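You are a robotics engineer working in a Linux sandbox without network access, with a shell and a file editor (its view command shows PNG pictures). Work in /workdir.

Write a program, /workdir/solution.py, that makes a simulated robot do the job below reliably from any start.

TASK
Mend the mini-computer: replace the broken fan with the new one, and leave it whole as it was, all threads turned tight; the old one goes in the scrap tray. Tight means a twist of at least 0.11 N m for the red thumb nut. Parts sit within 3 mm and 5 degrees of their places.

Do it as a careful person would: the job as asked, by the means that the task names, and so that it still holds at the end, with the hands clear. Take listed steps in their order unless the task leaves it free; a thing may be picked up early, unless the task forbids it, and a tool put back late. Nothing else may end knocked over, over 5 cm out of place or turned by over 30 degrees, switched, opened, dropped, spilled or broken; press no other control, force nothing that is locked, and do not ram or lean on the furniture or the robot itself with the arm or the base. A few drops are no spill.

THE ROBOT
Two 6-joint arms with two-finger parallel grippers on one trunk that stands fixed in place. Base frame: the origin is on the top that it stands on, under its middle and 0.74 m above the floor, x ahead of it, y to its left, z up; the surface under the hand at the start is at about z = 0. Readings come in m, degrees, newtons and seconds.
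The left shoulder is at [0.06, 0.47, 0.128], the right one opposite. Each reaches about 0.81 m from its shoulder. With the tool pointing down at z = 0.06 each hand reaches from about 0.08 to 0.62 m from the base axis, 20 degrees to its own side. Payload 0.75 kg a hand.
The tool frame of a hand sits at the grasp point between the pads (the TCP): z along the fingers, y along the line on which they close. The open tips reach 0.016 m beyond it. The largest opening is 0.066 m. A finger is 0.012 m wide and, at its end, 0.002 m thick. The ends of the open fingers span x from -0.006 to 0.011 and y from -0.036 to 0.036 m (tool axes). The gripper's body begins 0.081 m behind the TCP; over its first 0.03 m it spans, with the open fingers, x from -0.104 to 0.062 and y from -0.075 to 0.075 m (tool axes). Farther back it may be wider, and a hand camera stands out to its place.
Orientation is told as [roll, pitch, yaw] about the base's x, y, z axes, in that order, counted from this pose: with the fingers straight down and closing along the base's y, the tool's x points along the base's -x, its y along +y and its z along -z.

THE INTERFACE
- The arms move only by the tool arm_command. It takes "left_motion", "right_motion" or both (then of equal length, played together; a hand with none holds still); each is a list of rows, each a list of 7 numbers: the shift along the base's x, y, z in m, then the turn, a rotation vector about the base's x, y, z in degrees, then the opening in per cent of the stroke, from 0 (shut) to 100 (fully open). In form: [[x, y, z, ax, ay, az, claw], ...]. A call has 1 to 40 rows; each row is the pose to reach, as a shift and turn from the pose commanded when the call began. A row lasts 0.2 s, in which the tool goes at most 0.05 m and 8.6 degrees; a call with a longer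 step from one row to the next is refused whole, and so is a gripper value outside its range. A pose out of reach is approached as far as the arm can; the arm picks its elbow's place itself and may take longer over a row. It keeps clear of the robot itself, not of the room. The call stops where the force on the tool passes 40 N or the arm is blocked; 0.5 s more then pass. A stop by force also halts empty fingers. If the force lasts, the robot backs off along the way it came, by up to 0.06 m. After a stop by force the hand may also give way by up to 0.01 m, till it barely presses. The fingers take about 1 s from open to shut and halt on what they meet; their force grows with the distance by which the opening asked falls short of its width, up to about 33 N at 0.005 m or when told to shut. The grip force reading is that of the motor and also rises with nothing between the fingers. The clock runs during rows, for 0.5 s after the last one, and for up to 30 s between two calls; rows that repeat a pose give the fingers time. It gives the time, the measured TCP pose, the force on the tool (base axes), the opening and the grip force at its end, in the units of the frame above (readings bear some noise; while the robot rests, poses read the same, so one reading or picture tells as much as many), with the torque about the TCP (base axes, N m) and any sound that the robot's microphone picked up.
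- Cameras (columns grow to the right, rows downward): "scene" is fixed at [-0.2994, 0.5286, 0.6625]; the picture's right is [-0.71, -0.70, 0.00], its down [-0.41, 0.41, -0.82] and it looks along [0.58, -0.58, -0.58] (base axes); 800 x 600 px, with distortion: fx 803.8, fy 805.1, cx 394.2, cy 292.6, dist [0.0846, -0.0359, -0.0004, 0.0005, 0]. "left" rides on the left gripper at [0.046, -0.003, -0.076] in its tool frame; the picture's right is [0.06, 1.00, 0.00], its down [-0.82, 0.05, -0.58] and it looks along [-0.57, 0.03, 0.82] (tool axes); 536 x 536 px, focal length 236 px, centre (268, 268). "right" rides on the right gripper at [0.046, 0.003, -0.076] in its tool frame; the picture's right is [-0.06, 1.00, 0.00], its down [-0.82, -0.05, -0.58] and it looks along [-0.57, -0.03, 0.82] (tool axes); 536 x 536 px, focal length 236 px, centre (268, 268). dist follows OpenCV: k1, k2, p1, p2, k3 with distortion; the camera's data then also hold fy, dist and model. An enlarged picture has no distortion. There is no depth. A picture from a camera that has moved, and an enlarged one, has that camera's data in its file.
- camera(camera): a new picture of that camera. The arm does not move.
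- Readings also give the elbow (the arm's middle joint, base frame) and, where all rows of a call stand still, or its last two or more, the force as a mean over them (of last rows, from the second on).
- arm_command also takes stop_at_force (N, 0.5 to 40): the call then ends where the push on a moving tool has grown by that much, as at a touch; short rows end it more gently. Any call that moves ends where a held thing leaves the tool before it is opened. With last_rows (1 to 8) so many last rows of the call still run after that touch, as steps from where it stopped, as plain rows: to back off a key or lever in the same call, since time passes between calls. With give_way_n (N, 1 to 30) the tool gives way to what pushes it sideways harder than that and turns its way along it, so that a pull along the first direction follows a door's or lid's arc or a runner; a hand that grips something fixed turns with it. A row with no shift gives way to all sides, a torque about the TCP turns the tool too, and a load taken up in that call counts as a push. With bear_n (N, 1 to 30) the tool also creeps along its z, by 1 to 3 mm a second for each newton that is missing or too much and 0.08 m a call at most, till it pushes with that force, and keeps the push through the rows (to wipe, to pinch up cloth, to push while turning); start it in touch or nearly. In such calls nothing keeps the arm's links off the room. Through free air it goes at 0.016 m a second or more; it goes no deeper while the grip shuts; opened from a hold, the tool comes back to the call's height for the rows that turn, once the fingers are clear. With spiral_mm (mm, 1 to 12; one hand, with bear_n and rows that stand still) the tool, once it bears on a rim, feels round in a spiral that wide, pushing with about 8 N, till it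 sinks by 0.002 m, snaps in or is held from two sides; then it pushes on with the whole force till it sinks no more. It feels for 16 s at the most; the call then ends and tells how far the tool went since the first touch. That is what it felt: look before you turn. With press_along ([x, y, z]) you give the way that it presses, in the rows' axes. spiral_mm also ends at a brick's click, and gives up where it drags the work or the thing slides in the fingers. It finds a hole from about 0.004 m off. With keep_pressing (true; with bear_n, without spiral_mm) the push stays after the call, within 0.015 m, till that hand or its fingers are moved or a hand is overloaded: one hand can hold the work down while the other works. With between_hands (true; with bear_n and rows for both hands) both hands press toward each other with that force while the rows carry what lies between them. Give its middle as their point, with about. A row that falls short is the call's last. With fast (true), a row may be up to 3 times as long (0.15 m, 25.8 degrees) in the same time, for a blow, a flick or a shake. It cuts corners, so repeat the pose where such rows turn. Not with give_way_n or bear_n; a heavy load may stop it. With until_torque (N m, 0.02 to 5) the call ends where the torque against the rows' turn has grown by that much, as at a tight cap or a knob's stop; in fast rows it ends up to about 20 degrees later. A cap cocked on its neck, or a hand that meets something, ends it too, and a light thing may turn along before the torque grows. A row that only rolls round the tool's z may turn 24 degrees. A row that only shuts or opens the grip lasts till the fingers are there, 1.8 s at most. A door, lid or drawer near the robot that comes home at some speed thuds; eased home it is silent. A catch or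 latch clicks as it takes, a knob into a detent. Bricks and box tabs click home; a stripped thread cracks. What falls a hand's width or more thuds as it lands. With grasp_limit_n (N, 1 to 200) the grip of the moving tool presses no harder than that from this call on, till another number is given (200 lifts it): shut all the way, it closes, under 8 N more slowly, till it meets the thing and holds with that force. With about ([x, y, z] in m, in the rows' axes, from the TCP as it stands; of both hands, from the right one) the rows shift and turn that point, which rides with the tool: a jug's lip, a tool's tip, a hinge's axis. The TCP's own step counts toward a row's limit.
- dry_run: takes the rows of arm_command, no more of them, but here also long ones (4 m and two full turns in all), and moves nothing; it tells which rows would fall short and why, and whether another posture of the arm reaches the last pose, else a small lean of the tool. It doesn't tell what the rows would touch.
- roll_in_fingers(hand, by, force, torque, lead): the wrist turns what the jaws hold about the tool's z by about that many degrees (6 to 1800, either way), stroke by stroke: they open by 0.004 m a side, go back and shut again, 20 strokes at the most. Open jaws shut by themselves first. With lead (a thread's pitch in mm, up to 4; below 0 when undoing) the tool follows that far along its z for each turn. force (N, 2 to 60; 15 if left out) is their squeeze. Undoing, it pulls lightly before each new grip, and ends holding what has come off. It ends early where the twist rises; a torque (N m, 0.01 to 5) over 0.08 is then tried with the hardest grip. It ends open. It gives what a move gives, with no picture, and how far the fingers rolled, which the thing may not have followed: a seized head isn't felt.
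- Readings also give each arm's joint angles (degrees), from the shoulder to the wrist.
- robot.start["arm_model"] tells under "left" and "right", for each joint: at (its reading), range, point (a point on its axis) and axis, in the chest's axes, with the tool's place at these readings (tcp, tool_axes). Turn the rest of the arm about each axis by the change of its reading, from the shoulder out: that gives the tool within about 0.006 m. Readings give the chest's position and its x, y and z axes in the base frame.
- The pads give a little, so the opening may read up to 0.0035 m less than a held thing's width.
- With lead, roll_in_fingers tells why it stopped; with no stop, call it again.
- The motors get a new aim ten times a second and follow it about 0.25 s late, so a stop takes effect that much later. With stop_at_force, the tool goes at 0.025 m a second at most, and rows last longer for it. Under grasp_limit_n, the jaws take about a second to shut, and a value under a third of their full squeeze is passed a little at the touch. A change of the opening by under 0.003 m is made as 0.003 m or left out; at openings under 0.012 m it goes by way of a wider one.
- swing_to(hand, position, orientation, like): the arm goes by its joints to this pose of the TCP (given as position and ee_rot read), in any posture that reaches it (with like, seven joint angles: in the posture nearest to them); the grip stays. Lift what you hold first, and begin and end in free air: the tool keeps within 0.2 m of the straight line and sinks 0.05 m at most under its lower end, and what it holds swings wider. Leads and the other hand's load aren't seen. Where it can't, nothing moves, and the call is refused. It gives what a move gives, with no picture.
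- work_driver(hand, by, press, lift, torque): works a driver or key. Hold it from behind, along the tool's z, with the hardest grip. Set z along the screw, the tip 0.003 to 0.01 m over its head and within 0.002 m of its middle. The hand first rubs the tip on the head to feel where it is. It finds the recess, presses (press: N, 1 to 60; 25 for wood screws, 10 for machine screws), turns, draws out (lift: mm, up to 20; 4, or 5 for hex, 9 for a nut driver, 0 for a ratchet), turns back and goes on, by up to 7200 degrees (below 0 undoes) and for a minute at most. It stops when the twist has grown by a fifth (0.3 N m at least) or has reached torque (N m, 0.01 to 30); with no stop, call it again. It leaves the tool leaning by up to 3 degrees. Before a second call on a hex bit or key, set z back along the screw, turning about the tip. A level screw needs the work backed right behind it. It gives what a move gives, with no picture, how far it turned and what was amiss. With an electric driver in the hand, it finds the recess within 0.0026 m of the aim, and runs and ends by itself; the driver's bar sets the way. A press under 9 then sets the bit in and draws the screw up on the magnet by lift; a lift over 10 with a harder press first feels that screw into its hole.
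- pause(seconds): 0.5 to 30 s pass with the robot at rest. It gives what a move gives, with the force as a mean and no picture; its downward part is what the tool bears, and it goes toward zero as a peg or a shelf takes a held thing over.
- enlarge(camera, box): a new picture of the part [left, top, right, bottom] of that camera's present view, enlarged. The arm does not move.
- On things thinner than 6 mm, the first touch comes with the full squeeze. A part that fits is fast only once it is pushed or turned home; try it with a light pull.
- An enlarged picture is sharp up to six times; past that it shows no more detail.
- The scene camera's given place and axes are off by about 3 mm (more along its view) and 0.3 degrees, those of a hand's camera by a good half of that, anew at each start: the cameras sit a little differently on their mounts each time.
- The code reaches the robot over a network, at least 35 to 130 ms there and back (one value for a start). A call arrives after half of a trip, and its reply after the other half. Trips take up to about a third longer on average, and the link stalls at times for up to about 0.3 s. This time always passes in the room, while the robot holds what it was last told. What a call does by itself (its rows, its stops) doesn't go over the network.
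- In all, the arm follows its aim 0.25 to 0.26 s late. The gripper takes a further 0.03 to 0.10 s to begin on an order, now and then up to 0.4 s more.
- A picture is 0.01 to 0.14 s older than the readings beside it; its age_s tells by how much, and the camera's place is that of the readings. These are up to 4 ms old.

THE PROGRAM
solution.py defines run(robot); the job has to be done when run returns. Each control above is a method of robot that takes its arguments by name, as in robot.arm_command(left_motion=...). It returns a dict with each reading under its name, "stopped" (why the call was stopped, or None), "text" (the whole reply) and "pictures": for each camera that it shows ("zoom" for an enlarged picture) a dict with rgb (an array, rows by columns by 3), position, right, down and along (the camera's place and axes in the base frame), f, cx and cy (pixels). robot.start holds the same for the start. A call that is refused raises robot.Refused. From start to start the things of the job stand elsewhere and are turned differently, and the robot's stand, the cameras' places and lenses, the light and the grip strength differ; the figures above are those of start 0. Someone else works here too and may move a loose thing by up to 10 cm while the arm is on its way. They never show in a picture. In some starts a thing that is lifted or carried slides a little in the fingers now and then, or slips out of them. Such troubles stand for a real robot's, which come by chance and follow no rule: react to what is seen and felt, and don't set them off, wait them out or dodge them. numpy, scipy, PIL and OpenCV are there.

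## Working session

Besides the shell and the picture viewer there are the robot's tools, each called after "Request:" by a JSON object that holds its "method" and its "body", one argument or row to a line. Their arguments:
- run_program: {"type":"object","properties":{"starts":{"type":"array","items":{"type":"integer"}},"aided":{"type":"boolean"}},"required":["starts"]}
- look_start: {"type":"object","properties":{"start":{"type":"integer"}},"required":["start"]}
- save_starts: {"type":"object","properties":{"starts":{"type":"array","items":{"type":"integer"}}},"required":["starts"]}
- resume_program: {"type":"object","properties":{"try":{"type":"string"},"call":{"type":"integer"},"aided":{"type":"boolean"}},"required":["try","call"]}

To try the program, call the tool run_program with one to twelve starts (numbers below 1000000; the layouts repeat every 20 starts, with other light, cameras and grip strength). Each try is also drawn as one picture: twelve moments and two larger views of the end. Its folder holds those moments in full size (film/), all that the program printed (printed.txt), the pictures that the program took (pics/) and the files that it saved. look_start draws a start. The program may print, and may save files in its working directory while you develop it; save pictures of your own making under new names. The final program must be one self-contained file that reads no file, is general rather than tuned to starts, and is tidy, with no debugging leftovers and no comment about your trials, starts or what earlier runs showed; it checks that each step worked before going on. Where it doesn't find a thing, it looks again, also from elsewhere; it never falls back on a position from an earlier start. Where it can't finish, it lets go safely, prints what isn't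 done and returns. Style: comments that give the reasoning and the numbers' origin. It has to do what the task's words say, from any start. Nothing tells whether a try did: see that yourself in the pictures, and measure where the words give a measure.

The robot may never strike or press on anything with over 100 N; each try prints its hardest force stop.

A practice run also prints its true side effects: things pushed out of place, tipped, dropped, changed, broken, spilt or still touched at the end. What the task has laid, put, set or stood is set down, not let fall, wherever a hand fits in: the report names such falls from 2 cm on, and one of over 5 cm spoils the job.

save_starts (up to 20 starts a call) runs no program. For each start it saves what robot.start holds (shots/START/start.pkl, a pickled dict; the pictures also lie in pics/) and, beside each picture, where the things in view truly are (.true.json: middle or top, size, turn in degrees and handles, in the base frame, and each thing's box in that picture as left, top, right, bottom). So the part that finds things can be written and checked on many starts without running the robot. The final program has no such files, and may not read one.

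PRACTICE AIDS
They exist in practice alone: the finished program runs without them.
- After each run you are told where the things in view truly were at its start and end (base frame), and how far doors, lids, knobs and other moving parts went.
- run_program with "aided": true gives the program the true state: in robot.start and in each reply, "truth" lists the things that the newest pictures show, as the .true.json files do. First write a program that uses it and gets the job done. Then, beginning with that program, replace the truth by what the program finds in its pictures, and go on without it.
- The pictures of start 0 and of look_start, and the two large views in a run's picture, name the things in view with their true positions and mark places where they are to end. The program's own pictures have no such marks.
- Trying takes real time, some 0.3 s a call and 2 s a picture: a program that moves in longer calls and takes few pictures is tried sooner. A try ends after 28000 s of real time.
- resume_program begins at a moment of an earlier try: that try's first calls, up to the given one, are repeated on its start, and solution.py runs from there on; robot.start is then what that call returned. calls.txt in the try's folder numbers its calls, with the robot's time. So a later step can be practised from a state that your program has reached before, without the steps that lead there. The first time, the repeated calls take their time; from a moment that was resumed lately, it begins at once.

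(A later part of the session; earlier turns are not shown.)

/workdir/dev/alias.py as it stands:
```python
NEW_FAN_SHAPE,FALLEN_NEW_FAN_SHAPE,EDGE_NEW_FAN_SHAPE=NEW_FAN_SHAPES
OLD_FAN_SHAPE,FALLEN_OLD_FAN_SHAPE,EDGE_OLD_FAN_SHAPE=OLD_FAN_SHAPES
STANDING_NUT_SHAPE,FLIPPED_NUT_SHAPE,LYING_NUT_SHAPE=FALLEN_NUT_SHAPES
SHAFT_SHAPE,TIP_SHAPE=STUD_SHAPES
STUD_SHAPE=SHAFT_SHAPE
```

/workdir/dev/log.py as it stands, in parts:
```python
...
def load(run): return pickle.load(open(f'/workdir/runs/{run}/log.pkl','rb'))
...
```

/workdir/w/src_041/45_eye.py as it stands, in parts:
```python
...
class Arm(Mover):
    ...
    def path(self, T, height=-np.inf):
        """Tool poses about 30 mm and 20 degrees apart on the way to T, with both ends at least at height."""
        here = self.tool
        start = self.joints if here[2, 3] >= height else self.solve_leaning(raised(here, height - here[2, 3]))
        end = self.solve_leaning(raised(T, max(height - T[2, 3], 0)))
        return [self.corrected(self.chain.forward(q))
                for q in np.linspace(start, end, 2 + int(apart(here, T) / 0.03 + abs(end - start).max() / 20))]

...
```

```bash
cd /workdir; export OMP_NUM_THREADS=1 OPENBLAS_NUM_THREADS=1; python3 dev/log.py 039_start456 280 302 | cut -c1-200; cat > w/tight2.py <<'EOF'
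import sys;sys.path.insert(0,'dev')
from util import *
import numpy as np
rows=[]
for run in sorted(glob.glob('runs/037_*')+glob.glob('runs/040_*')+glob.glob('runs/039_*')+glob.glob('runs/038_*')):
    try:L=pickle.load(open(run+'/log.pkl','rb'))
    except Exception: continue
    C=[e for e in L if e['kind']=='call'];seq=[]
    def nutyaw(i,step,p):
        while 0<=i<len(C):
            T=[t for t in C[i].get('truth') or [] if 'nut' in t['name'] and 'centre' in t and np.hypot(*(np.array(t['centre'][:2])-p[:2]))<.04]
            K=[t for t in C[i].get('truth') or [] if t['name']=='mini-computer']
            if T and K and 'pic' in C[i]: return T[0]['yaw']-K[0]['yaw']
            i+=step
        return np.nan
    for i,e in enumerate(C):
        if 'until_torque' in e['args']:
            h='left' if 'left_motion' in e['args'] else 'right';p=np.array(e['r'][h+'_position'])
            tu=abs(e['r'][h+'_joint angles'][6]-C[i-1]['r'][h+'_joint angles'][6])
            nt=(nutyaw(i,-1,p)-nutyaw(i,1,p)+90)%360-90
            seq.append((tu,nt,'torque' in (e['r']['stopped'] or ''),e['r'][h+'_torque'][2]))
            if 'let_go' in C[i+1]['where']:
                rows.append((run[5:],sum(s[2] for s in seq),seq[-3:]));seq=[]
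for r,n,s in rows: print(r,n,' | '.join('%3.0f/%3.0f %s %.2f'%(a,b,'S' if c else '-',d) for a,b,c,d in s))
EOF
python3 w/tight2.py
```

```text
280 t440 remove/unscrew/turn_back/roll l 7 (257.0 161.6 68.0 y-139.8 t1.2) F [-1, 2, 2] Tz -0.06 w29.6   
   281 fit#453 n/remove/unscrew/centre_on NUT (257.5 162.0 49.3 y-52.2 t0.0) d [-0.0, -0.1, -0.3, 0.0, 0.0, 0.0] m0.86 s1.00
282 t442 unscrew/centre_on/settle/drive3 l 1 (256.8 161.6 77.0 y-140.2 t1.2) F [0, -1, -3] Tz 0.01 w29.6   
283 t443 unscrew/centre_on/settle/drive3 l 1 (258.2 161.4 70.9 y-139.8 t1.1) F [0, -1, 2] Tz 0.03 w29.6   
284 t444 screw/turn_nut/shut_on/set_fingers l 1 (258.0 162.3 69.1 y-139.4 t1.1) F [-1, 0, 9] Tz 0.05 w16.0   
285 t446 remove/unscrew/turn_nut/roll l 7 (256.9 161.3 69.7 y19.8 t1.2) F [0, 1, 6] Tz -0.07 w15.6   
286 t448 move/unscrew/turn_back/set_fingers l 1 (257.4 161.6 69.8 y19.8 t1.1) F [0, 1, -1] Tz 0.03 w29.6   
287 t450 remove/unscrew/turn_back/roll l 7 (257.8 162.7 67.0 y-139.5 t1.3) F [-1, 1, 0] Tz -0.01 w29.6   
   288 fit#463 n/remove/unscrew/centre_on NUT (257.8 161.9 49.7 y-52.2 t0.0) d [0.4, -0.0, -0.2, -0.0, -0.0, -0.0] m0.86 s1.00
289 t451 unscrew/centre_on/settle/drive3 l 1 (257.0 161.2 76.5 y-140.0 t1.1) F [0, 0, -3] Tz 0.03 w29.6   
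290 t452 unscrew/centre_on/settle/drive3 l 1 (257.6 161.5 69.6 y-140.1 t1.0) F [1, 0, 3] Tz 0.04 w29.6   
291 t453 screw/turn_nut/shut_on/set_fingers l 1 (257.9 162.4 68.4 y-139.8 t1.2) F [1, -1, 6] Tz 0.01 w16.7   
292 t455 remove/unscrew/turn_nut/roll l 7 (256.6 161.8 68.3 y19.5 t1.3) F [-1, -1, 2] Tz 0.00 w16.7   
293 t456 move/unscrew/turn_back/set_fingers l 1 (256.7 161.9 67.9 y19.8 t1.3) F [-2, 2, 0] Tz 0.02 w29.6   
294 t458 remove/unscrew/turn_back/roll l 7 (257.7 162.9 67.5 y-139.8 t1.3) F [0, 1, 1] Tz -0.03 w29.6   
   295 fit#473 n/remove/unscrew/centre_on NUT (257.5 162.3 49.7 y-52.2 t0.0) d [-0.3, 0.4, -0.3, -0.0, -0.0, 0.0] m0.85 s1.00
296 t460 unscrew/centre_on/settle/drive3 l 1 (256.7 160.8 77.3 y-139.9 t1.1) F [1, 0, -2] Tz -0.02 w29.6   
297 t460 unscrew/centre_on/settle/drive3 l 1 (257.3 161.0 70.8 y-139.9 t0.9) F [1, 0, 2] Tz -0.03 w29.6   
298 t462 screw/turn_nut/shut_on/set_fingers l 1 (257.0 161.4 69.9 y-140.0 t1.0) F [1, -1, 5] Tz -0.01 w16.3   
299 t464 remove/unscrew/turn_nut/roll l 7 (245.4 156.9 68.5 y16.9 t2.0) F [0, 0, 0] Tz -0.05 w0.0 stopped in row 7 (left hand): the held thing left the tool; the commanded pose is now the measured one
   299 MISHAP _run/remove/unscrew/turn_nut/roll ('the left arm was stopped (stopped in row 7 (left hand): the held thing left the tool; the commanded pose is now the measured one)',)
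300 t465 empty_hand/let_go/relax/drive3 l 1 (245.6 155.4 68.4 y16.8 t1.9) F [-1, 0, 2] Tz 0.00 w0.0   
301 t466 over/empty_hand/let_go/set_fingers l 1 (245.7 155.5 68.2 y17.2 t1.8) F [0, 1, 1] Tz -0.02 w16.0   
302 t467 recover/empty_hand/let_go/drive3 l 4 (246.2 156.9 97.0 y17.6 t1.8) F [0, -1, -3] Tz 0.02 w16.0   
037_start343 2  80/ 82 - 0.03 |  36/ 35 S -0.09 |  17/  1 S -0.17
037_start343 2  79/ 78 - 0.05 |  55/ 37 S -0.12 |  11/nan S -0.17
037_start372 2  80/ 79 - 0.03 |  54/ 50 S -0.13 |  14/  3 S -0.14
037_start372 2  79/ 81 - 0.06 |  68/ 44 S -0.19 |   2/nan S -0.13
037_start373 2  80/ 83 - 0.03 |  32/ 33 S -0.14 |  23/  4 S -0.09
037_start373 2  80/ 80 - 0.04 |  39/ 27 S -0.07 |   7/nan S -0.01
037_start374 2  80/ 81 - 0.00 |  49/ 46 S -0.11 |   2/  4 S -0.08
037_start374 2  79/ 78 - 0.03 |  46/ 48 S -0.09 |   2/nan S -0.12
037_start375 2  79/ 80 - 0.02 |  58/ 37 S -0.09 |  17/  2 S -0.15
037_start375 2  79/ 73 - 0.04 |  40/ 41 S -0.05 |   4/  5 S -0.05
037_start376 2  79/ 88 - 0.06 |  26/ 27 S -0.14 |  12/ -1 S -0.12
037_start376 2  80/ 80 - 0.03 |  60/ 55 S -0.13 |  19/nan S -0.18
037_start377 2  80/ 80 - 0.01 |  63/ 43 S -0.14 |  19/  2 S -0.15
037_start377 2  79/ 80 - 0.05 |  40/ 40 S -0.10 |  24/  2 S -0.08
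037_start378 2  80/ 79 - 0.00 |  41/ 41 S -0.11 |   4/  6 S -0.10
037_start378 2  79/ 63 - 0.05 |   8/ 10 S -0.01 |   5/  1 S -0.19
037_start379 2  79/ 81 - 0.05 |  44/ 43 S -0.12 |  27/  3 S -0.15
037_start379 2  80/ 81 - 0.02 |  32/ 31 S -0.15 |  12/nan S -0.22
037_start385 2  80/ 82 - 0.03 |  78/ 54 S -0.12 |   1/  4 S -0.04
037_start385 2  80/ 79 - 0.04 |  40/ 36 S -0.17 |   4/nan S -0.06
037_start387 2  80/ 72 - 0.04 |  48/ 52 S -0.04 |   5/  5 S -0.18
037_start387 2  80/ 78 - 0.04 |  45/ 46 S -0.11 |   4/nan S -0.20
037_start388 2  80/ 79 - -0.01 |  39/ 36 S -0.06 |   9/ 10 S -0.04
037_start388 2  79/ 80 - 0.03 |  64/ 48 S -0.17 |  23/nan S -0.11
038_start440 2  80/ 79 - 0.02 |  46/ 46 S -0.14 |   4/  1 S -0.19
038_start440 2  80/ 78 - -0.02 |  42/ 45 S -0.10 |   4/nan S -0.03
038_start441 2  79/ 73 - 0.02 |  41/ 43 S 0.05 |   5/  7 S 0.03
038_start441 2  80/ 81 - 0.03 |  46/ 46 S -0.13 |   5/nan S -0.16
038_start442 2  80/ 79 - 0.08 |  61/ 42 S -0.16 |  17/  1 S -0.16
038_start442 2  79/ 78 - 0.05 |  45/ 41 S -0.14 |   8/  6 S -0.15
038_start443 2  80/ 80 - 0.00 |  72/ 52 S -0.14 |   3/  4 S -0.11
038_start443 2  79/ 80 - 0.03 |  76/ 57 S -0.19 |   4/nan S -0.15
038_start444 2  79/ 73 - 0.06 |  56/ 58 S -0.06 |   7/  1 S -0.22
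038_start444 2  79/ 83 - 0.08 |  28/ 28 S -0.10 |  19/nan S -0.16
038_start445 2  80/ 73 - 0.07 |  47/ 51 S -0.04 |   3/  2 S -0.18
038_start445 2  79/ 79 - 0.06 |  44/ 42 S -0.12 |   2/nan S -0.16
038_start446 2  80/ 78 - 0.03 |  43/ 43 S -0.14 |   4/  5 S -0.15
038_start446 2  79/ 81 - 0.09 |  46/ 23 S -0.16 |   3/  4 S -0.16
038_start447 2  79/ 88 - 0.10 |  15/ 15 S -0.12 |   5/  4 S -0.13
038_start447 2  79/ 79 - 0.11 |  25/ 14 S -0.18 |   3/nan S -0.14
038_start448 2  80/ 78 - 0.08 |  29/ 29 S -0.09 |  23/  2 S -0.18
038_start448 2  79/ 80 - 0.09 |  32/ 32 S -0.14 |  12/nan S -0.15
038_start449 2  80/ 80 - 0.00 |  54/ 38 S -0.11 |  10/  0 S -0.09
038_start449 2  80/ 84 - -0.04 |  47/ 46 S -0.13 |   4/nan S -0.06
038_start450 2  79/ 74 - 0.06 |  53/ 55 S -0.05 |   4/  1 S -0.11
038_start450 2  79/ 80 - 0.04 |  43/ 29 S -0.17 |   6/nan S -0.10
039_start451 2  79/ 75 - 0.08 |  41/ 44 S -0.02 |   7/  7 S 0.00
039_start451 2  80/ 81 - 0.03 |  61/ 41 S -0.16 |  18/nan S -0.16
039_start452 2  79/ 80 - 0.07 |  54/ 35 S -0.04 |  12/  3 S -0.20
039_start452 2  80/ 74 - 0.04 |  39/ 42 S 0.01 |   2/  3 S -0.04
039_start453 2  79/ 78 - 0.03 |  47/ 47 S -0.09 |   3/  1 S -0.21
039_start453 2  80/ 79 - 0.05 |  50/ 48 S -0.05 |   9/nan S -0.21
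039_start455 2  80/ 80 - 0.06 |  42/ 44 S -0.04 |   2/nan S -0.05
039_start456 2  79/ 81 - 0.04 |  31/ 31 S -0.14 |  13/  1 S -0.13
039_start456 2  80/ 80 - 0.04 |  30/ 23 S -0.13 |   8/nan S -0.07
039_start457 2  80/ 76 - 0.01 |  50/ 54 S -0.06 |   4/  2 S -0.16
039_start457 2  79/ 72 - 0.03 |  50/ 53 S -0.08 |   6/  2 S -0.18
039_start458 2  80/ 80 - 0.01 |  78/ 62 S -0.14 |   2/  4 S -0.07
039_start458 2  80/ 82 - 0.07 |  28/ 27 S -0.11 |  12/  3 S -0.14
039_start459 2  80/ 75 - 0.02 |  58/ 60 S 0.05 |  10/  2 S -0.12
039_start459 2  80/ 80 - 0.05 |  46/ 30 S -0.15 |   5/nan S -0.25
039_start460 2  79/ 73 - 0.03 |  28/ 30 S -0.04 |   3/  0 S -0.15
039_start460 2  80/ 80 - 0.00 |  72/ 55 S -0.13 |   6/nan S -0.12
039_start461 2  79/ 79 - 0.02 |  53/ 51 S -0.14 |  14/  3 S -0.18
039_start461 2  80/ 80 - 0.09 |  19/ 21 S 0.00 |  11/nan S -0.13
040_start454 2  80/ 74 - 0.07 |  46/ 50 S -0.15 |   9/  9 S -0.13
040_start454 2  80/ 83 - 0.04 |  43/ 43 S -0.11 |   3/nan S -0.10
040_start462 2  79/ 83 - 0.07 |  43/ 43 S -0.14 |   3/  3 S -0.14
040_start462 2  79/ 81 - 0.04 |  72/ 49 S -0.11 |   4/  2 S -0.16
040_start463 2  80/ 78 - 0.04 |  59/ 62 S -0.04 |  12/  2 S -0.17
040_start463 2  80/ 80 - 0.06 |  68/ 50 S -0.13 |  29/nan S -0.17
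040_start465 2  80/ 76 - -0.06 |  50/ 56 S -0.07 |   6/  0 S -0.10
040_start465 2  79/ 83 - 0.02 |  37/ 38 S -0.04 |  31/nan S 0.00
040_start466 2  80/ 80 - 0.01 |  42/ 34 S -0.12 |   7/  6 S -0.10
040_start466 2  80/ 80 - 0.08 |  23/ 22 S -0.18 |   6/nan S -0.19
040_start467 2  80/ 80 - 0.04 |  36/ 34 S -0.15 |  13/  2 S -0.14
040_start467 2  80/ 80 - 0.05 |  47/ 40 S -0.09 |   4/nan S -0.16
040_start468 2  79/ 80 - 0.08 |  51/ 50 S -0.13 |   5/  6 S -0.12
040_start468 2  80/ 80 - 0.02 |  49/ 47 S -0.07 |   3/nan S -0.12
040_start469 2  78/ 58 - 0.13 |   4/  6 S -0.05 |   2/  4 S -0.05
040_start469 2  80/ 79 - 0.06 |  45/ 43 S -0.11 |   4/nan S -0.20
040_start470 2  79/ 75 - 0.04 |  39/ 42 S -0.06 |   6/  7 S 0.04
040_start470 2  79/ 81 - 0.08 |  27/ 26 S -0.09 |  15/nan S -0.14
```

```bash
cd /workdir; cmp solution.py runs/041_start500/solution.py && echo same
```

```text
same
```

Request:
{"method": "run_program", "body": {
  "starts": [512,513,514,515,516,517,518,519]
}}

```text
start 512: the program ran to its end; ended at 1220 s after 996 calls; force stops 0; side effects: none; picture: runs/042_start512/film.png
truly, at the start (base frame, m): mini-computer middle [0.322, 0.097, 0.027], turned -102.0 degrees; air duct middle [0.322, 0.097, 0.041], turned -102.0 degrees; computer lid middle [0.322, 0.097, 0.051], turned -102.0 degrees; new fan middle [0.158, 0.002, 0.006], turned 57.0 degrees; red thumb nut middle [0.277, 0.166, 0.052], turned -102.0 degrees; red thumb nut middle [0.367, 0.029, 0.052], turned -102.0 degrees; broken fan middle [0.322, 0.097, 0.03], turned -102.0 degrees; scrap tray top [0.329, -0.126, 0.004], turned -170.0 degrees; scrap tray middle [0.329, -0.126, 0.013], turned -170.0 degrees; hard drive middle [0.305, -0.234, 0.058],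 turned -90.0 degrees; repair leaflet middle [0.569, 0.058, 0.133], turned -82.0 degrees; server fan middle [0.405, -0.253, 0.048], turned -90.0 degrees; hard drive middle [0.305, -0.278, 0.058], turned -90.0 degrees; hard drive middle [0.305, -0.322, 0.058], turned -90.0 degrees; drive holder middle [0.318, -0.3, 0.012], turned -90.0 degrees; controller card middle [0.211, -0.3, 0.037], turned -90.0 degrees
truly, at the end (base frame, m): mini-computer middle [0.32, 0.101, 0.027], turned -102.0 degrees; air duct middle [0.32, 0.101, 0.041], turned -102.0 degrees; computer lid middle [0.321, 0.1, 0.051], turned -102.0 degrees; new fan middle [0.32, 0.101, 0.03], turned 78.0 degrees; red thumb nut middle [0.275, 0.17, 0.052], turned -59.0 degrees; red thumb nut middle [0.364, 0.032, 0.052], turned 168.0 degrees; broken fan middle [0.33, -0.126, 0.01], turned 10.0 degrees; scrap tray top [0.33, -0.126, 0.004], turned -170.0 degrees; hard drive middle [0.305, -0.366, 0.058], turned -90.0 degrees; hard drive middle [0.305, -0.322, 0.058], turned -90.0 degrees; dust screen middle [0.405, -0.347, 0.056], turned -90.0 degrees; hard drive middle [0.305, -0.278, 0.058], turned -90.0 degrees; server frame middle [0.33, -0.505, 0.068], turned -90.0 degrees; controller card middle [0.211, -0.3, 0.037], turned -90.0 degrees; drive comb middle [0.2, -0.475, 0.008], turned -90.0 degrees; hard drive middle [0.305, -0.234, 0.058], turned -90.0 degrees
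The fan is replaced.

start 513: the program ran to its end; ended at 1181 s after 923 calls; force stops 0; side effects: none; picture: runs/042_start513/film.png
truly, at the start (base frame, m): mini-computer middle [0.252, -0.011, 0.027], turned -73.0 degrees; air duct middle [0.252, -0.011, 0.041], turned -73.0 degrees; computer lid middle [0.252, -0.011, 0.051], turned -73.0 degrees; new fan middle [0.315, -0.155, 0.006], turned -10.0 degrees; red thumb nut middle [0.179, 0.028, 0.052], turned -73.0 degrees; red thumb nut middle [0.324, -0.05, 0.052], turned -73.0 degrees; broken fan middle [0.252, -0.011, 0.03], turned -73.0 degrees; scrap tray top [0.219, 0.189, 0.004], turned 166.0 degrees; hard drive middle [0.355, -0.284, 0.058], turned -90.0 degrees; hard drive middle [0.355, -0.328, 0.058], turned -90.0 degrees; server fan middle [0.455, -0.303, 0.048], turned -90.0 degrees; hard drive middle [0.355, -0.372, 0.058], turned -90.0 degrees; controller card middle [0.261, -0.35, 0.037], turned -90.0 degrees; scrap tray middle [0.219, 0.189, 0.013], turned 166.0 degrees; drive holder middle [0.367, -0.35, 0.012], turned -90.0 degrees; hard drive middle [0.355, -0.416, 0.058], turned -90.0 degrees
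truly, at the end (base frame, m): mini-computer middle [0.248, -0.013, 0.027], turned -80.0 degrees; air duct middle [0.248, -0.013, 0.041], turned -80.0 degrees; computer lid middle [0.249, -0.013, 0.051], turned -80.0 degrees; new fan middle [0.248, -0.013, 0.03], turned 10.0 degrees; red thumb nut middle [0.181, 0.034, 0.052], turned 122.0 degrees; red thumb nut middle [0.315, -0.06, 0.052], turned 146.0 degrees; broken fan middle [0.219, 0.186, 0.01], turned -104.0 degrees; scrap tray top [0.22, 0.188, 0.004], turned 166.0 degrees; hard drive middle [0.355, -0.416, 0.058], turned -90.0 degrees; hard drive middle [0.355, -0.372, 0.058], turned -90.0 degrees; hard drive middle [0.355, -0.328, 0.058], turned -90.0 degrees; controller card middle [0.261, -0.35, 0.037], turned -90.0 degrees; hard drive middle [0.355, -0.284, 0.058], turned -90.0 degrees; dust screen middle [0.455, -0.397, 0.056], turned -90.0 degrees; drive comb middle [0.25, -0.525, 0.008], turned -90.0 degrees; drive holder middle [0.367, -0.35, 0.012], turned -90.0 degrees
The fan is replaced.

start 514: the program ran to its end; ended at 1056 s after 878 calls; force stops 0; side effects: none; picture: runs/042_start514/film.png
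truly, at the start (base frame, m): mini-computer middle [0.25, 0.075, 0.027], turned -23.0 degrees; air duct middle [0.25, 0.075, 0.041], turned -23.0 degrees; computer lid middle [0.25, 0.075, 0.051], turned -23.0 degrees; new fan middle [0.147, -0.115, 0.006], turned -122.0 degrees; red thumb nut middle [0.174, 0.045, 0.052], turned -23.0 degrees; red thumb nut middle [0.326, 0.105, 0.052], turned -23.0 degrees; broken fan middle [0.25, 0.075, 0.03], turned -23.0 degrees; scrap tray top [0.305, -0.115, 0.004], turned -70.0 degrees; scrap tray middle [0.305, -0.115, 0.013], turned -70.0 degrees; hard drive middle [0.355, -0.234, 0.058], turned -90.0 degrees; hard drive middle [0.355, -0.278, 0.058], turned -90.0 degrees; server fan middle [0.455, -0.253, 0.048], turned -90.0 degrees; hard drive middle [0.355, -0.322, 0.058], turned -90.0 degrees; controller card middle [0.261, -0.3, 0.037], turned -90.0 degrees; drive holder middle [0.368, -0.3, 0.012], turned -90.0 degrees; dust screen middle [0.455, -0.347, 0.056], turned -90.0 degrees
truly, at the end (base frame, m): mini-computer middle [0.248, 0.078, 0.027], turned -24.0 degrees; air duct middle [0.248, 0.078, 0.041], turned -24.0 degrees; computer lid middle [0.248, 0.079, 0.051], turned -24.0 degrees; new fan middle [0.248, 0.078, 0.03], turned 156.0 degrees; red thumb nut middle [0.172, 0.049, 0.052], turned 57.0 degrees; red thumb nut middle [0.325, 0.108, 0.052], turned -31.0 degrees; broken fan middle [0.304, -0.115, 0.01], turned 20.0 degrees; scrap tray top [0.305, -0.115, 0.004], turned -70.0 degrees; hard drive middle [0.355, -0.366, 0.058], turned -90.0 degrees; hard drive middle [0.355, -0.322, 0.058], turned -90.0 degrees; controller card middle [0.261, -0.3, 0.037], turned -90.0 degrees; hard drive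 middle [0.355, -0.278, 0.058], turned -90.0 degrees; drive comb middle [0.25, -0.475, 0.008], turned -90.0 degrees; server frame middle [0.38, -0.505, 0.068], turned -90.0 degrees; dust screen middle [0.455, -0.347, 0.056], turned -90.0 degrees; hard drive middle [0.355, -0.234, 0.058], turned -90.0 degrees
The fan is replaced.

start 515: the program ran to its end; ended at 1263 s after 968 calls; force stops 0; side effects: none; picture: runs/042_start515/film.png
truly, at the start (base frame, m): mini-computer middle [0.312, 0.121, 0.027], turned -177.0 degrees; air duct middle [0.312, 0.121, 0.041], turned -177.0 degrees; computer lid middle [0.312, 0.121, 0.051], turned -177.0 degrees; new fan middle [0.287, -0.036, 0.006], turned 123.0 degrees; red thumb nut middle [0.367, 0.182, 0.052], turned -177.0 degrees; red thumb nut middle [0.258, 0.06, 0.052], turned -177.0 degrees; broken fan middle [0.312, 0.121, 0.03], turned -177.0 degrees; scrap tray top [0.449, -0.056, 0.004], turned -19.0 degrees; hard drive middle [0.355, -0.184, 0.058], turned -90.0 degrees; hard drive middle [0.355, -0.228, 0.058], turned -90.0 degrees; scrap tray middle [0.449, -0.056, 0.013], turned -19.0 degrees; controller card middle [0.261, -0.25, 0.037], turned -90.0 degrees; hard drive middle [0.355, -0.272, 0.058], turned -90.0 degrees; server fan middle [0.455, -0.203, 0.048], turned -90.0 degrees; drive holder middle [0.367, -0.25, 0.012], turned -90.0 degrees; hard drive middle [0.355, -0.316, 0.058], turned -90.0 degrees
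truly, at the end (base frame, m): mini-computer middle [0.324, 0.121, 0.027], turned 173.0 degrees; air duct middle [0.324, 0.121, 0.041], turned 173.0 degrees; computer lid middle [0.324, 0.121, 0.051], turned 173.0 degrees; new fan middle [0.324, 0.121, 0.03], turned 173.0 degrees; red thumb nut middle [0.389, 0.171, 0.052], turned 126.0 degrees; red thumb nut middle [0.259, 0.071, 0.052], turned -41.0 degrees; broken fan middle [0.45, -0.054, 0.01], turned 161.0 degrees; scrap tray top [0.449, -0.056, 0.004], turned -19.0 degrees; hard drive middle [0.355, -0.316, 0.058], turned -90.0 degrees; server frame middle [0.38, -0.455, 0.068], turned -90.0 degrees; drive comb middle [0.25, -0.425, 0.008], turned -90.0 degrees; hard drive middle [0.355, -0.272, 0.058], turned -90.0 degrees; controller card middle [0.261, -0.25, 0.037], turned -90.0 degrees; hard drive middle [0.355, -0.228, 0.058], turned -90.0 degrees; dust screen middle [0.455, -0.297, 0.056], turned -90.0 degrees; drive holder middle [0.367, -0.25, 0.012], turned -90.0 degrees
While taking off the first nut: the left arm was stopped (stopped in row 7 (left hand): the held thing left the tool; the commanded pose is now the measured one).
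While taking off the first nut: the left arm was stopped (stopped in row 7 (left hand): the held thing left the tool; the commanded pose is now the measured one).
While taking off the first nut: the left arm was stopped (stopped in row 7 (left hand): the held thing left the tool; the commanded pose is now the measured one).
While tightening the first nut: the thumb nut isn't where it was.
The fan is replaced.

start 516: the program ran to its end; ended at 1088 s after 883 calls; force stops 0; side effects: none; picture: runs/042_start516/film.png
truly, at the start (base frame, m): mini-computer middle [0.338, 0.148, 0.027], turned -51.0 degrees; air duct middle [0.338, 0.148, 0.041], turned -51.0 degrees; computer lid middle [0.338, 0.148, 0.051], turned -51.0 degrees; new fan middle [0.137, -0.166, 0.006], turned 85.0 degrees; red thumb nut middle [0.256, 0.157, 0.052], turned -51.0 degrees; red thumb nut middle [0.42, 0.14, 0.052], turned -51.0 degrees; broken fan middle [0.338, 0.148, 0.03], turned -51.0 degrees; scrap tray top [0.332, -0.161, 0.004], turned 108.0 degrees; scrap tray middle [0.332, -0.161, 0.013], turned 108.0 degrees; repair leaflet middle [0.602, -0.039, 0.133], turned -93.0 degrees; hard drive middle [0.355, -0.334, 0.058], turned -90.0 degrees; hard drive middle [0.355, -0.378, 0.058], turned -90.0 degrees; server fan middle [0.455, -0.353, 0.048], turned -90.0 degrees; controller card middle [0.261, -0.4, 0.037], turned -90.0 degrees; hard drive middle [0.355, -0.422, 0.058], turned -90.0 degrees; drive holder middle [0.368, -0.4, 0.012], turned -90.0 degrees
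truly, at the end (base frame, m): mini-computer middle [0.335, 0.151, 0.027], turned -53.0 degrees; air duct middle [0.336, 0.151, 0.041], turned -53.0 degrees; computer lid middle [0.336, 0.151, 0.051], turned -53.0 degrees; new fan middle [0.335, 0.151, 0.03], turned 127.0 degrees; red thumb nut middle [0.254, 0.162, 0.052], turned 57.0 degrees; red thumb nut middle [0.417, 0.14, 0.052], turned -64.0 degrees; broken fan middle [0.333, -0.158, 0.01], turned -71.0 degrees; scrap tray top [0.333, -0.16, 0.004], turned 108.0 degrees; hard drive middle [0.355, -0.422, 0.058], turned -90.0 degrees; hard drive middle [0.355, -0.466, 0.058], turned -90.0 degrees; hard drive middle [0.355, -0.378, 0.058], turned -90.0 degrees; controller card middle [0.261, -0.4, 0.037], turned -90.0 degrees; hard drive middle [0.355, -0.334, 0.058], turned -90.0 degrees; dust screen middle [0.455, -0.447, 0.056], turned -90.0 degrees; drive holder middle [0.368, -0.4, 0.012], turned -90.0 degrees; server fan middle [0.455, -0.353, 0.048], turned -90.0 degrees
The fan is replaced.

start 517: the program ran to its end; ended at 1348 s after 743 calls; force stops 0; side effects: none; picture: runs/042_start517/film.png
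truly, at the start (base frame, m): mini-computer middle [0.355, 0.061, 0.027], turned -55.0 degrees; air duct middle [0.355, 0.061, 0.041], turned -55.0 degrees; computer lid middle [0.355, 0.061, 0.051], turned -55.0 degrees; new fan middle [0.135, -0.068, 0.006], turned -49.0 degrees; red thumb nut middle [0.274, 0.075, 0.052], turned -55.0 degrees; red thumb nut middle [0.436, 0.047, 0.052], turned -55.0 degrees; broken fan middle [0.355, 0.061, 0.03], turned -55.0 degrees; scrap tray top [0.377, -0.146, 0.004], turned 163.0 degrees; scrap tray middle [0.377, -0.146, 0.013], turned 163.0 degrees; hard drive middle [0.305, -0.284, 0.058], turned -90.0 degrees; repair leaflet middle [0.575, 0.09, 0.133], turned -93.0 degrees; hard drive middle [0.305, -0.328, 0.058], turned -90.0 degrees; server fan middle [0.405, -0.303, 0.048], turned -90.0 degrees; hard drive middle [0.305, -0.372, 0.058], turned -90.0 degrees; controller card middle [0.211, -0.35, 0.037], turned -90.0 degrees; drive holder middle [0.318, -0.35, 0.012], turned -90.0 degrees
truly, at the end (base frame, m): mini-computer middle [0.355, 0.064, 0.027], turned -53.0 degrees; air duct middle [0.114, 0.204, 0.009], turned -52.0 degrees; computer lid middle [0.273, 0.255, 0.009], turned -52.0 degrees; new fan middle [0.135, -0.068, 0.006], turned -49.0 degrees; red thumb nut middle [0.2, 0.138, 0.007], turned -131.0 degrees; red thumb nut middle [0.411, 0.254, 0.007], turned -79.0 degrees; broken fan middle [0.0, 0.182, 0.006], turned -52.0 degrees; scrap tray top [0.377, -0.146, 0.004], turned 163.0 degrees; hard drive middle [0.305, -0.416, 0.058], turned -90.0 degrees; hard drive middle [0.305, -0.372, 0.058], turned -90.0 degrees; hard drive middle [0.305, -0.328, 0.058], turned -90.0 degrees; dust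 screen middle [0.405, -0.397, 0.056], turned -90.0 degrees; hard drive middle [0.305, -0.284, 0.058], turned -90.0 degrees; controller card middle [0.211, -0.35, 0.037], turned -90.0 degrees; drive holder middle [0.318, -0.35, 0.012], turned -90.0 degrees; server fan middle [0.405, -0.303, 0.048], turned -90.0 degrees
While scrapping the broken fan: the broken fan isn't where it was.
While scrapping the broken fan: the broken fan isn't where it was.
While scrapping the broken fan: the broken fan isn't where it was.
While scrapping the broken fan: the broken fan isn't where it was.
While scrapping the broken fan: the broken fan isn't where it was.
While scrapping the broken fan: the broken fan isn't where it was.
While scrapping the broken fan: the left arm fell short of a pose.
While clearing up: the left arm fell short of a pose.
While clearing up: the left arm fell short of a pose.
While clearing up: the left arm fell short of a pose.
While clearing up: the left arm fell short of a pose.
While clearing up: the left arm fell short of a pose.
While clearing up: the left arm fell short of a pose.
While clearing up: the left arm fell short of a pose.
While clearing up: the left arm fell short of a pose.
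Not done: scrapping the broken fan, fitting the new fan, fitting the air duct, fitting the lid, tightening the first nut, tightening the second nut.

start 518: the program ran to its end; ended at 1242 s after 1061 calls; force stops 0; side effects: none; picture: runs/042_start518/film.png
truly, at the start (base frame, m): mini-computer middle [0.374, -0.028, 0.027], turned -27.0 degrees; air duct middle [0.374, -0.028, 0.041], turned -27.0 degrees; computer lid middle [0.374, -0.028, 0.051], turned -27.0 degrees; new fan middle [0.203, -0.094, 0.006], turned -29.0 degrees; red thumb nut middle [0.296, -0.052, 0.052], turned -27.0 degrees; red thumb nut middle [0.452, -0.003, 0.052], turned -27.0 degrees; broken fan middle [0.374, -0.028, 0.03], turned -27.0 degrees; scrap tray top [0.362, -0.229, 0.004], turned 95.0 degrees; hard drive middle [0.355, -0.334, 0.058], turned -90.0 degrees; scrap tray middle [0.362, -0.229, 0.013], turned 95.0 degrees; hard drive middle [0.355, -0.378, 0.058], turned -90.0 degrees; controller card middle [0.261, -0.4, 0.037], turned -90.0 degrees; repair leaflet middle [0.61, -0.036, 0.133], turned -93.0 degrees; server fan middle [0.455, -0.353, 0.048], turned -90.0 degrees; hard drive middle [0.355, -0.422, 0.058], turned -90.0 degrees; drive holder middle [0.368, -0.4, 0.012], turned -90.0 degrees
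truly, at the end (base frame, m): mini-computer middle [0.368, -0.031, 0.027], turned -27.0 degrees; air duct middle [0.367, -0.031, 0.041], turned -27.0 degrees; computer lid middle [0.368, -0.032, 0.051], turned -27.0 degrees; new fan middle [0.368, -0.031, 0.03], turned 63.0 degrees; red thumb nut middle [0.29, -0.057, 0.052], turned 104.0 degrees; red thumb nut middle [0.445, -0.005, 0.052], turned -33.0 degrees; broken fan middle [0.362, -0.229, 0.01], turned -85.0 degrees; scrap tray top [0.362, -0.229, 0.004], turned 95.0 degrees; hard drive middle [0.355, -0.422, 0.058], turned -90.0 degrees; hard drive middle [0.355, -0.466, 0.058], turned -90.0 degrees; hard drive middle [0.355, -0.378, 0.058], turned -90.0 degrees; controller card middle [0.261, -0.4, 0.037], turned -90.0 degrees; hard drive middle [0.355, -0.334, 0.058], turned -90.0 degrees; dust screen middle [0.455, -0.447, 0.056], turned -90.0 degrees; drive holder middle [0.368, -0.4, 0.012], turned -90.0 degrees; server fan middle [0.455, -0.353, 0.048], turned -90.0 degrees
The fan is replaced.

start 519: the program ran to its end; ended at 1071 s after 932 calls; force stops 0; side effects: none; picture: runs/042_start519/film.png
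truly, at the start (base frame, m): mini-computer middle [0.438, 0.241, 0.027], turned -101.0 degrees; air duct middle [0.438, 0.241, 0.041], turned -101.0 degrees; computer lid middle [0.438, 0.241, 0.051], turned -101.0 degrees; new fan middle [0.16, 0.009, 0.006], turned -52.0 degrees; red thumb nut middle [0.392, 0.309, 0.052], turned -101.0 degrees; red thumb nut middle [0.483, 0.173, 0.052], turned -101.0 degrees; broken fan middle [0.438, 0.241, 0.03], turned -101.0 degrees; scrap tray top [0.304, -0.064, 0.004], turned 77.0 degrees; server frame middle [0.38, -0.455, 0.068], turned -90.0 degrees; hard drive middle [0.355, -0.316, 0.058], turned -90.0 degrees; dust screen middle [0.455, -0.297, 0.056], turned -90.0 degrees; front panel middle [0.412, -0.665, 0.064], turned -90.0 degrees; vented panel middle [0.449, -0.665, 0.064], turned -90.0 degrees; hard drive middle [0.355, -0.272, 0.058], turned -90.0 degrees; server leaflet middle [0.644, -0.395, 0.133], turned -90.0 degrees; hard drive middle [0.355, -0.228, 0.058], turned -90.0 degrees
truly, at the end (base frame, m): mini-computer middle [0.433, 0.241, 0.027], turned -103.0 degrees; air duct middle [0.433, 0.24, 0.041], turned -103.0 degrees; computer lid middle [0.434, 0.241, 0.051], turned -102.0 degrees; new fan middle [0.433, 0.241, 0.03], turned -13.0 degrees; red thumb nut middle [0.389, 0.31, 0.052], turned -43.0 degrees; red thumb nut middle [0.477, 0.171, 0.052], turned -164.0 degrees; broken fan middle [0.303, -0.067, 0.01], turned -105.0 degrees; scrap tray top [0.304, -0.065, 0.004], turned 77.0 degrees; hard drive middle [0.355, -0.316, 0.058], turned -90.0 degrees; server frame middle [0.38, -0.455, 0.068], turned -90.0 degrees; drive comb middle [0.25, -0.425, 0.008], turned -90.0 degrees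; hard drive middle [0.355, -0.272, 0.058], turned -90.0 degrees; controller card middle [0.261, -0.25, 0.037], turned -90.0 degrees; hard drive middle [0.355, -0.228, 0.058], turned -90.0 degrees; dust screen middle [0.455, -0.297, 0.056], turned -90.0 degrees; drive holder middle [0.367, -0.25, 0.012], turned -90.0 degrees
The fan is replaced.
```

View /workdir/runs/042_start517/film.png

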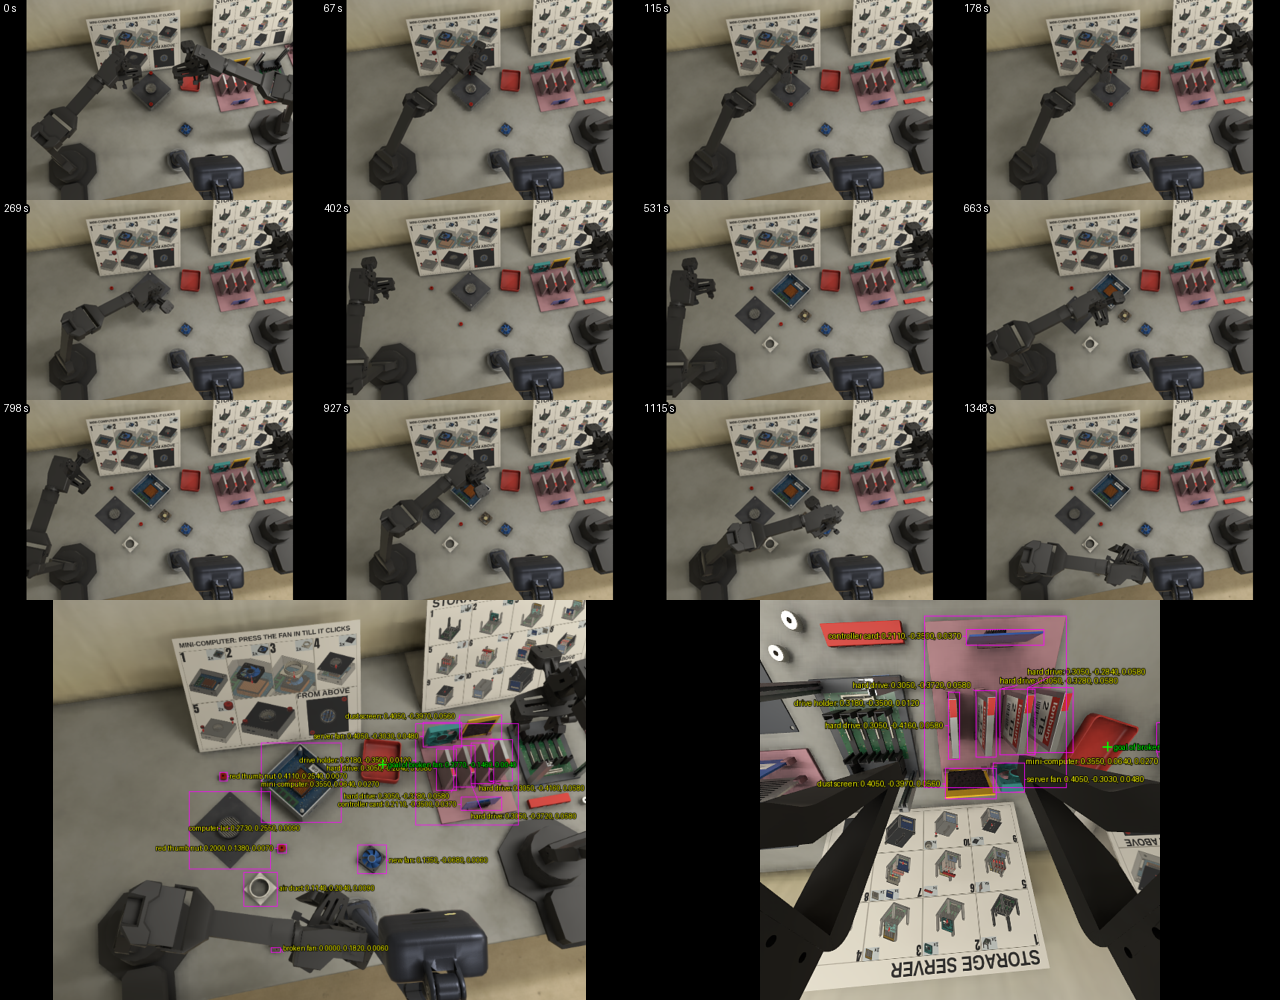

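```bash
cd /workdir; awk '{printf "%s", ($4=="enlarge"?"E":$4=="camera"?"C":$4=="swing_to"?"S":".")} NR%100==0{print " "$1" "$2} END{print " "$1" "$2}' runs/042_start517/calls.txt; ls runs/042_start517/pics | grep png | sort -n | tail -110 | tr '\n' ' '; ls runs/042_start517/pics | grep json | tail -3; cat runs/042_start517/pics/$(ls runs/042_start517/pics | grep json | sort -n | tail -1)
```

```text
S..S..CCCCCC....C.E.....E...............E..........E......E..........E..............E........E....E. 100 131.4
.....E........E....E......E.........E....E........E........E........C...C.........E...CCC...C.E....E 200 244.4
........E............E........E....E......E......E......E......E......E......E......E......E........ 300 359.8
E....E........E......C...C........E..CCC...C.C........C...C.........C..CCC...C.C................C... 400 464.3
C.........CC..CCC...C.C........C...C........C.......CC.....CCC...CE.CE......C.....CCC...CE.CE......C 500 703.9
.....CCC....CE.CE...CCC....C.C..............C.C.......C.......C.....CCC...CE.CE......C.....CCC...CE. 600 989.2
CE......C.....CCC...CE.CE.CE..CE..CE..CCC....CC.CC.CC..........C...C.........C..CC.CC........C..S..C 700 1312.5
..........CC.....S..S..S..S..S....S..S..S 741 1347.5
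361_left.png 371_zoom.png 374_scene.png 375_left.png 376_right.png 380_left.png 382_left.png 391_left.png 395_left.png 406_left.png 409_scene.png 410_left.png 411_right.png 415_left.png 417_left.png 435_left.png 439_left.png 449_left.png 450_left.png 453_scene.png 454_left.png 455_right.png 459_left.png 461_left.png 470_left.png 474_left.png 484_left.png 492_right.png 493_right.png 500_scene.png 501_left.png 502_right.png 506_left.png 507_zoom.png 510_left.png 511_zoom.png 519_right.png 525_scene.png 526_left.png 527_right.png 531_left.png 532_zoom.png 535_left.png 536_zoom.png 544_right.png 550_scene.png 551_left.png 552_right.png 557_left.png 558_zoom.png 561_left.png 562_zoom.png 567_scene.png 568_left.png 569_right.png 574_left.png 576_left.png 591_left.png 593_left.png 601_left.png 610_right.png 616_scene.png 617_left.png 618_right.png 622_left.png 623_zoom.png 625_left.png 626_zoom.png 634_right.png 640_scene.png 641_left.png 642_right.png 646_left.png 647_zoom.png 649_left.png 650_zoom.png 658_right.png 664_scene.png 665_left.png 666_right.png 670_left.png 671_zoom.png 673_left.png 674_zoom.png 677_left.png 678_zoom.png 681_left.png 682_zoom.png 686_left.png 687_zoom.png 690_scene.png 691_left.png 692_right.png 697_left.png 698_left.png 700_left.png 701_left.png 703_left.png 704_left.png 715_left.png 719_left.png 729_left.png 733_left.png 734_left.png 736_left.png 737_left.png 746_left.png 752_left.png 763_left.png 764_left.png 752_left.json
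763_left.json
764_left.json
{"position": [-0.062, 0.1383, 0.1231], "right": [0.6367, -0.7681, 0.0674], "down": [-0.7613, -0.6401, -0.103], "along": [0.1223, 0.0143, -0.9924], "f": 236.1, "cx": 268.0, "cy": 268.0, "age_s": 0.107}
```

```bash
cd /workdir; export OMP_NUM_THREADS=1 OPENBLAS_NUM_THREADS=1; python3 - <<'EOF'
import cv2,numpy as np,json
P='runs/042_start517/pics/'
N='484_left 492_right 493_right 506_left 507_zoom 511_zoom 519_right 544_right 601_left 610_right 634_right 658_right'.split()
ims=[]
for n in N:
    im=cv2.resize(cv2.imread(P+n+'.png'),(460,460));j=json.load(open(P+n+'.json'));cv2.putText(im,n+str(j['position']),(4,14),0,.45,(0,255,255));ims.append(im)
cv2.imwrite('w/o.png',np.vstack([np.hstack(ims[i:i+4]) for i in (0,4,8)]))
EOF
```

```text
(no output)
```

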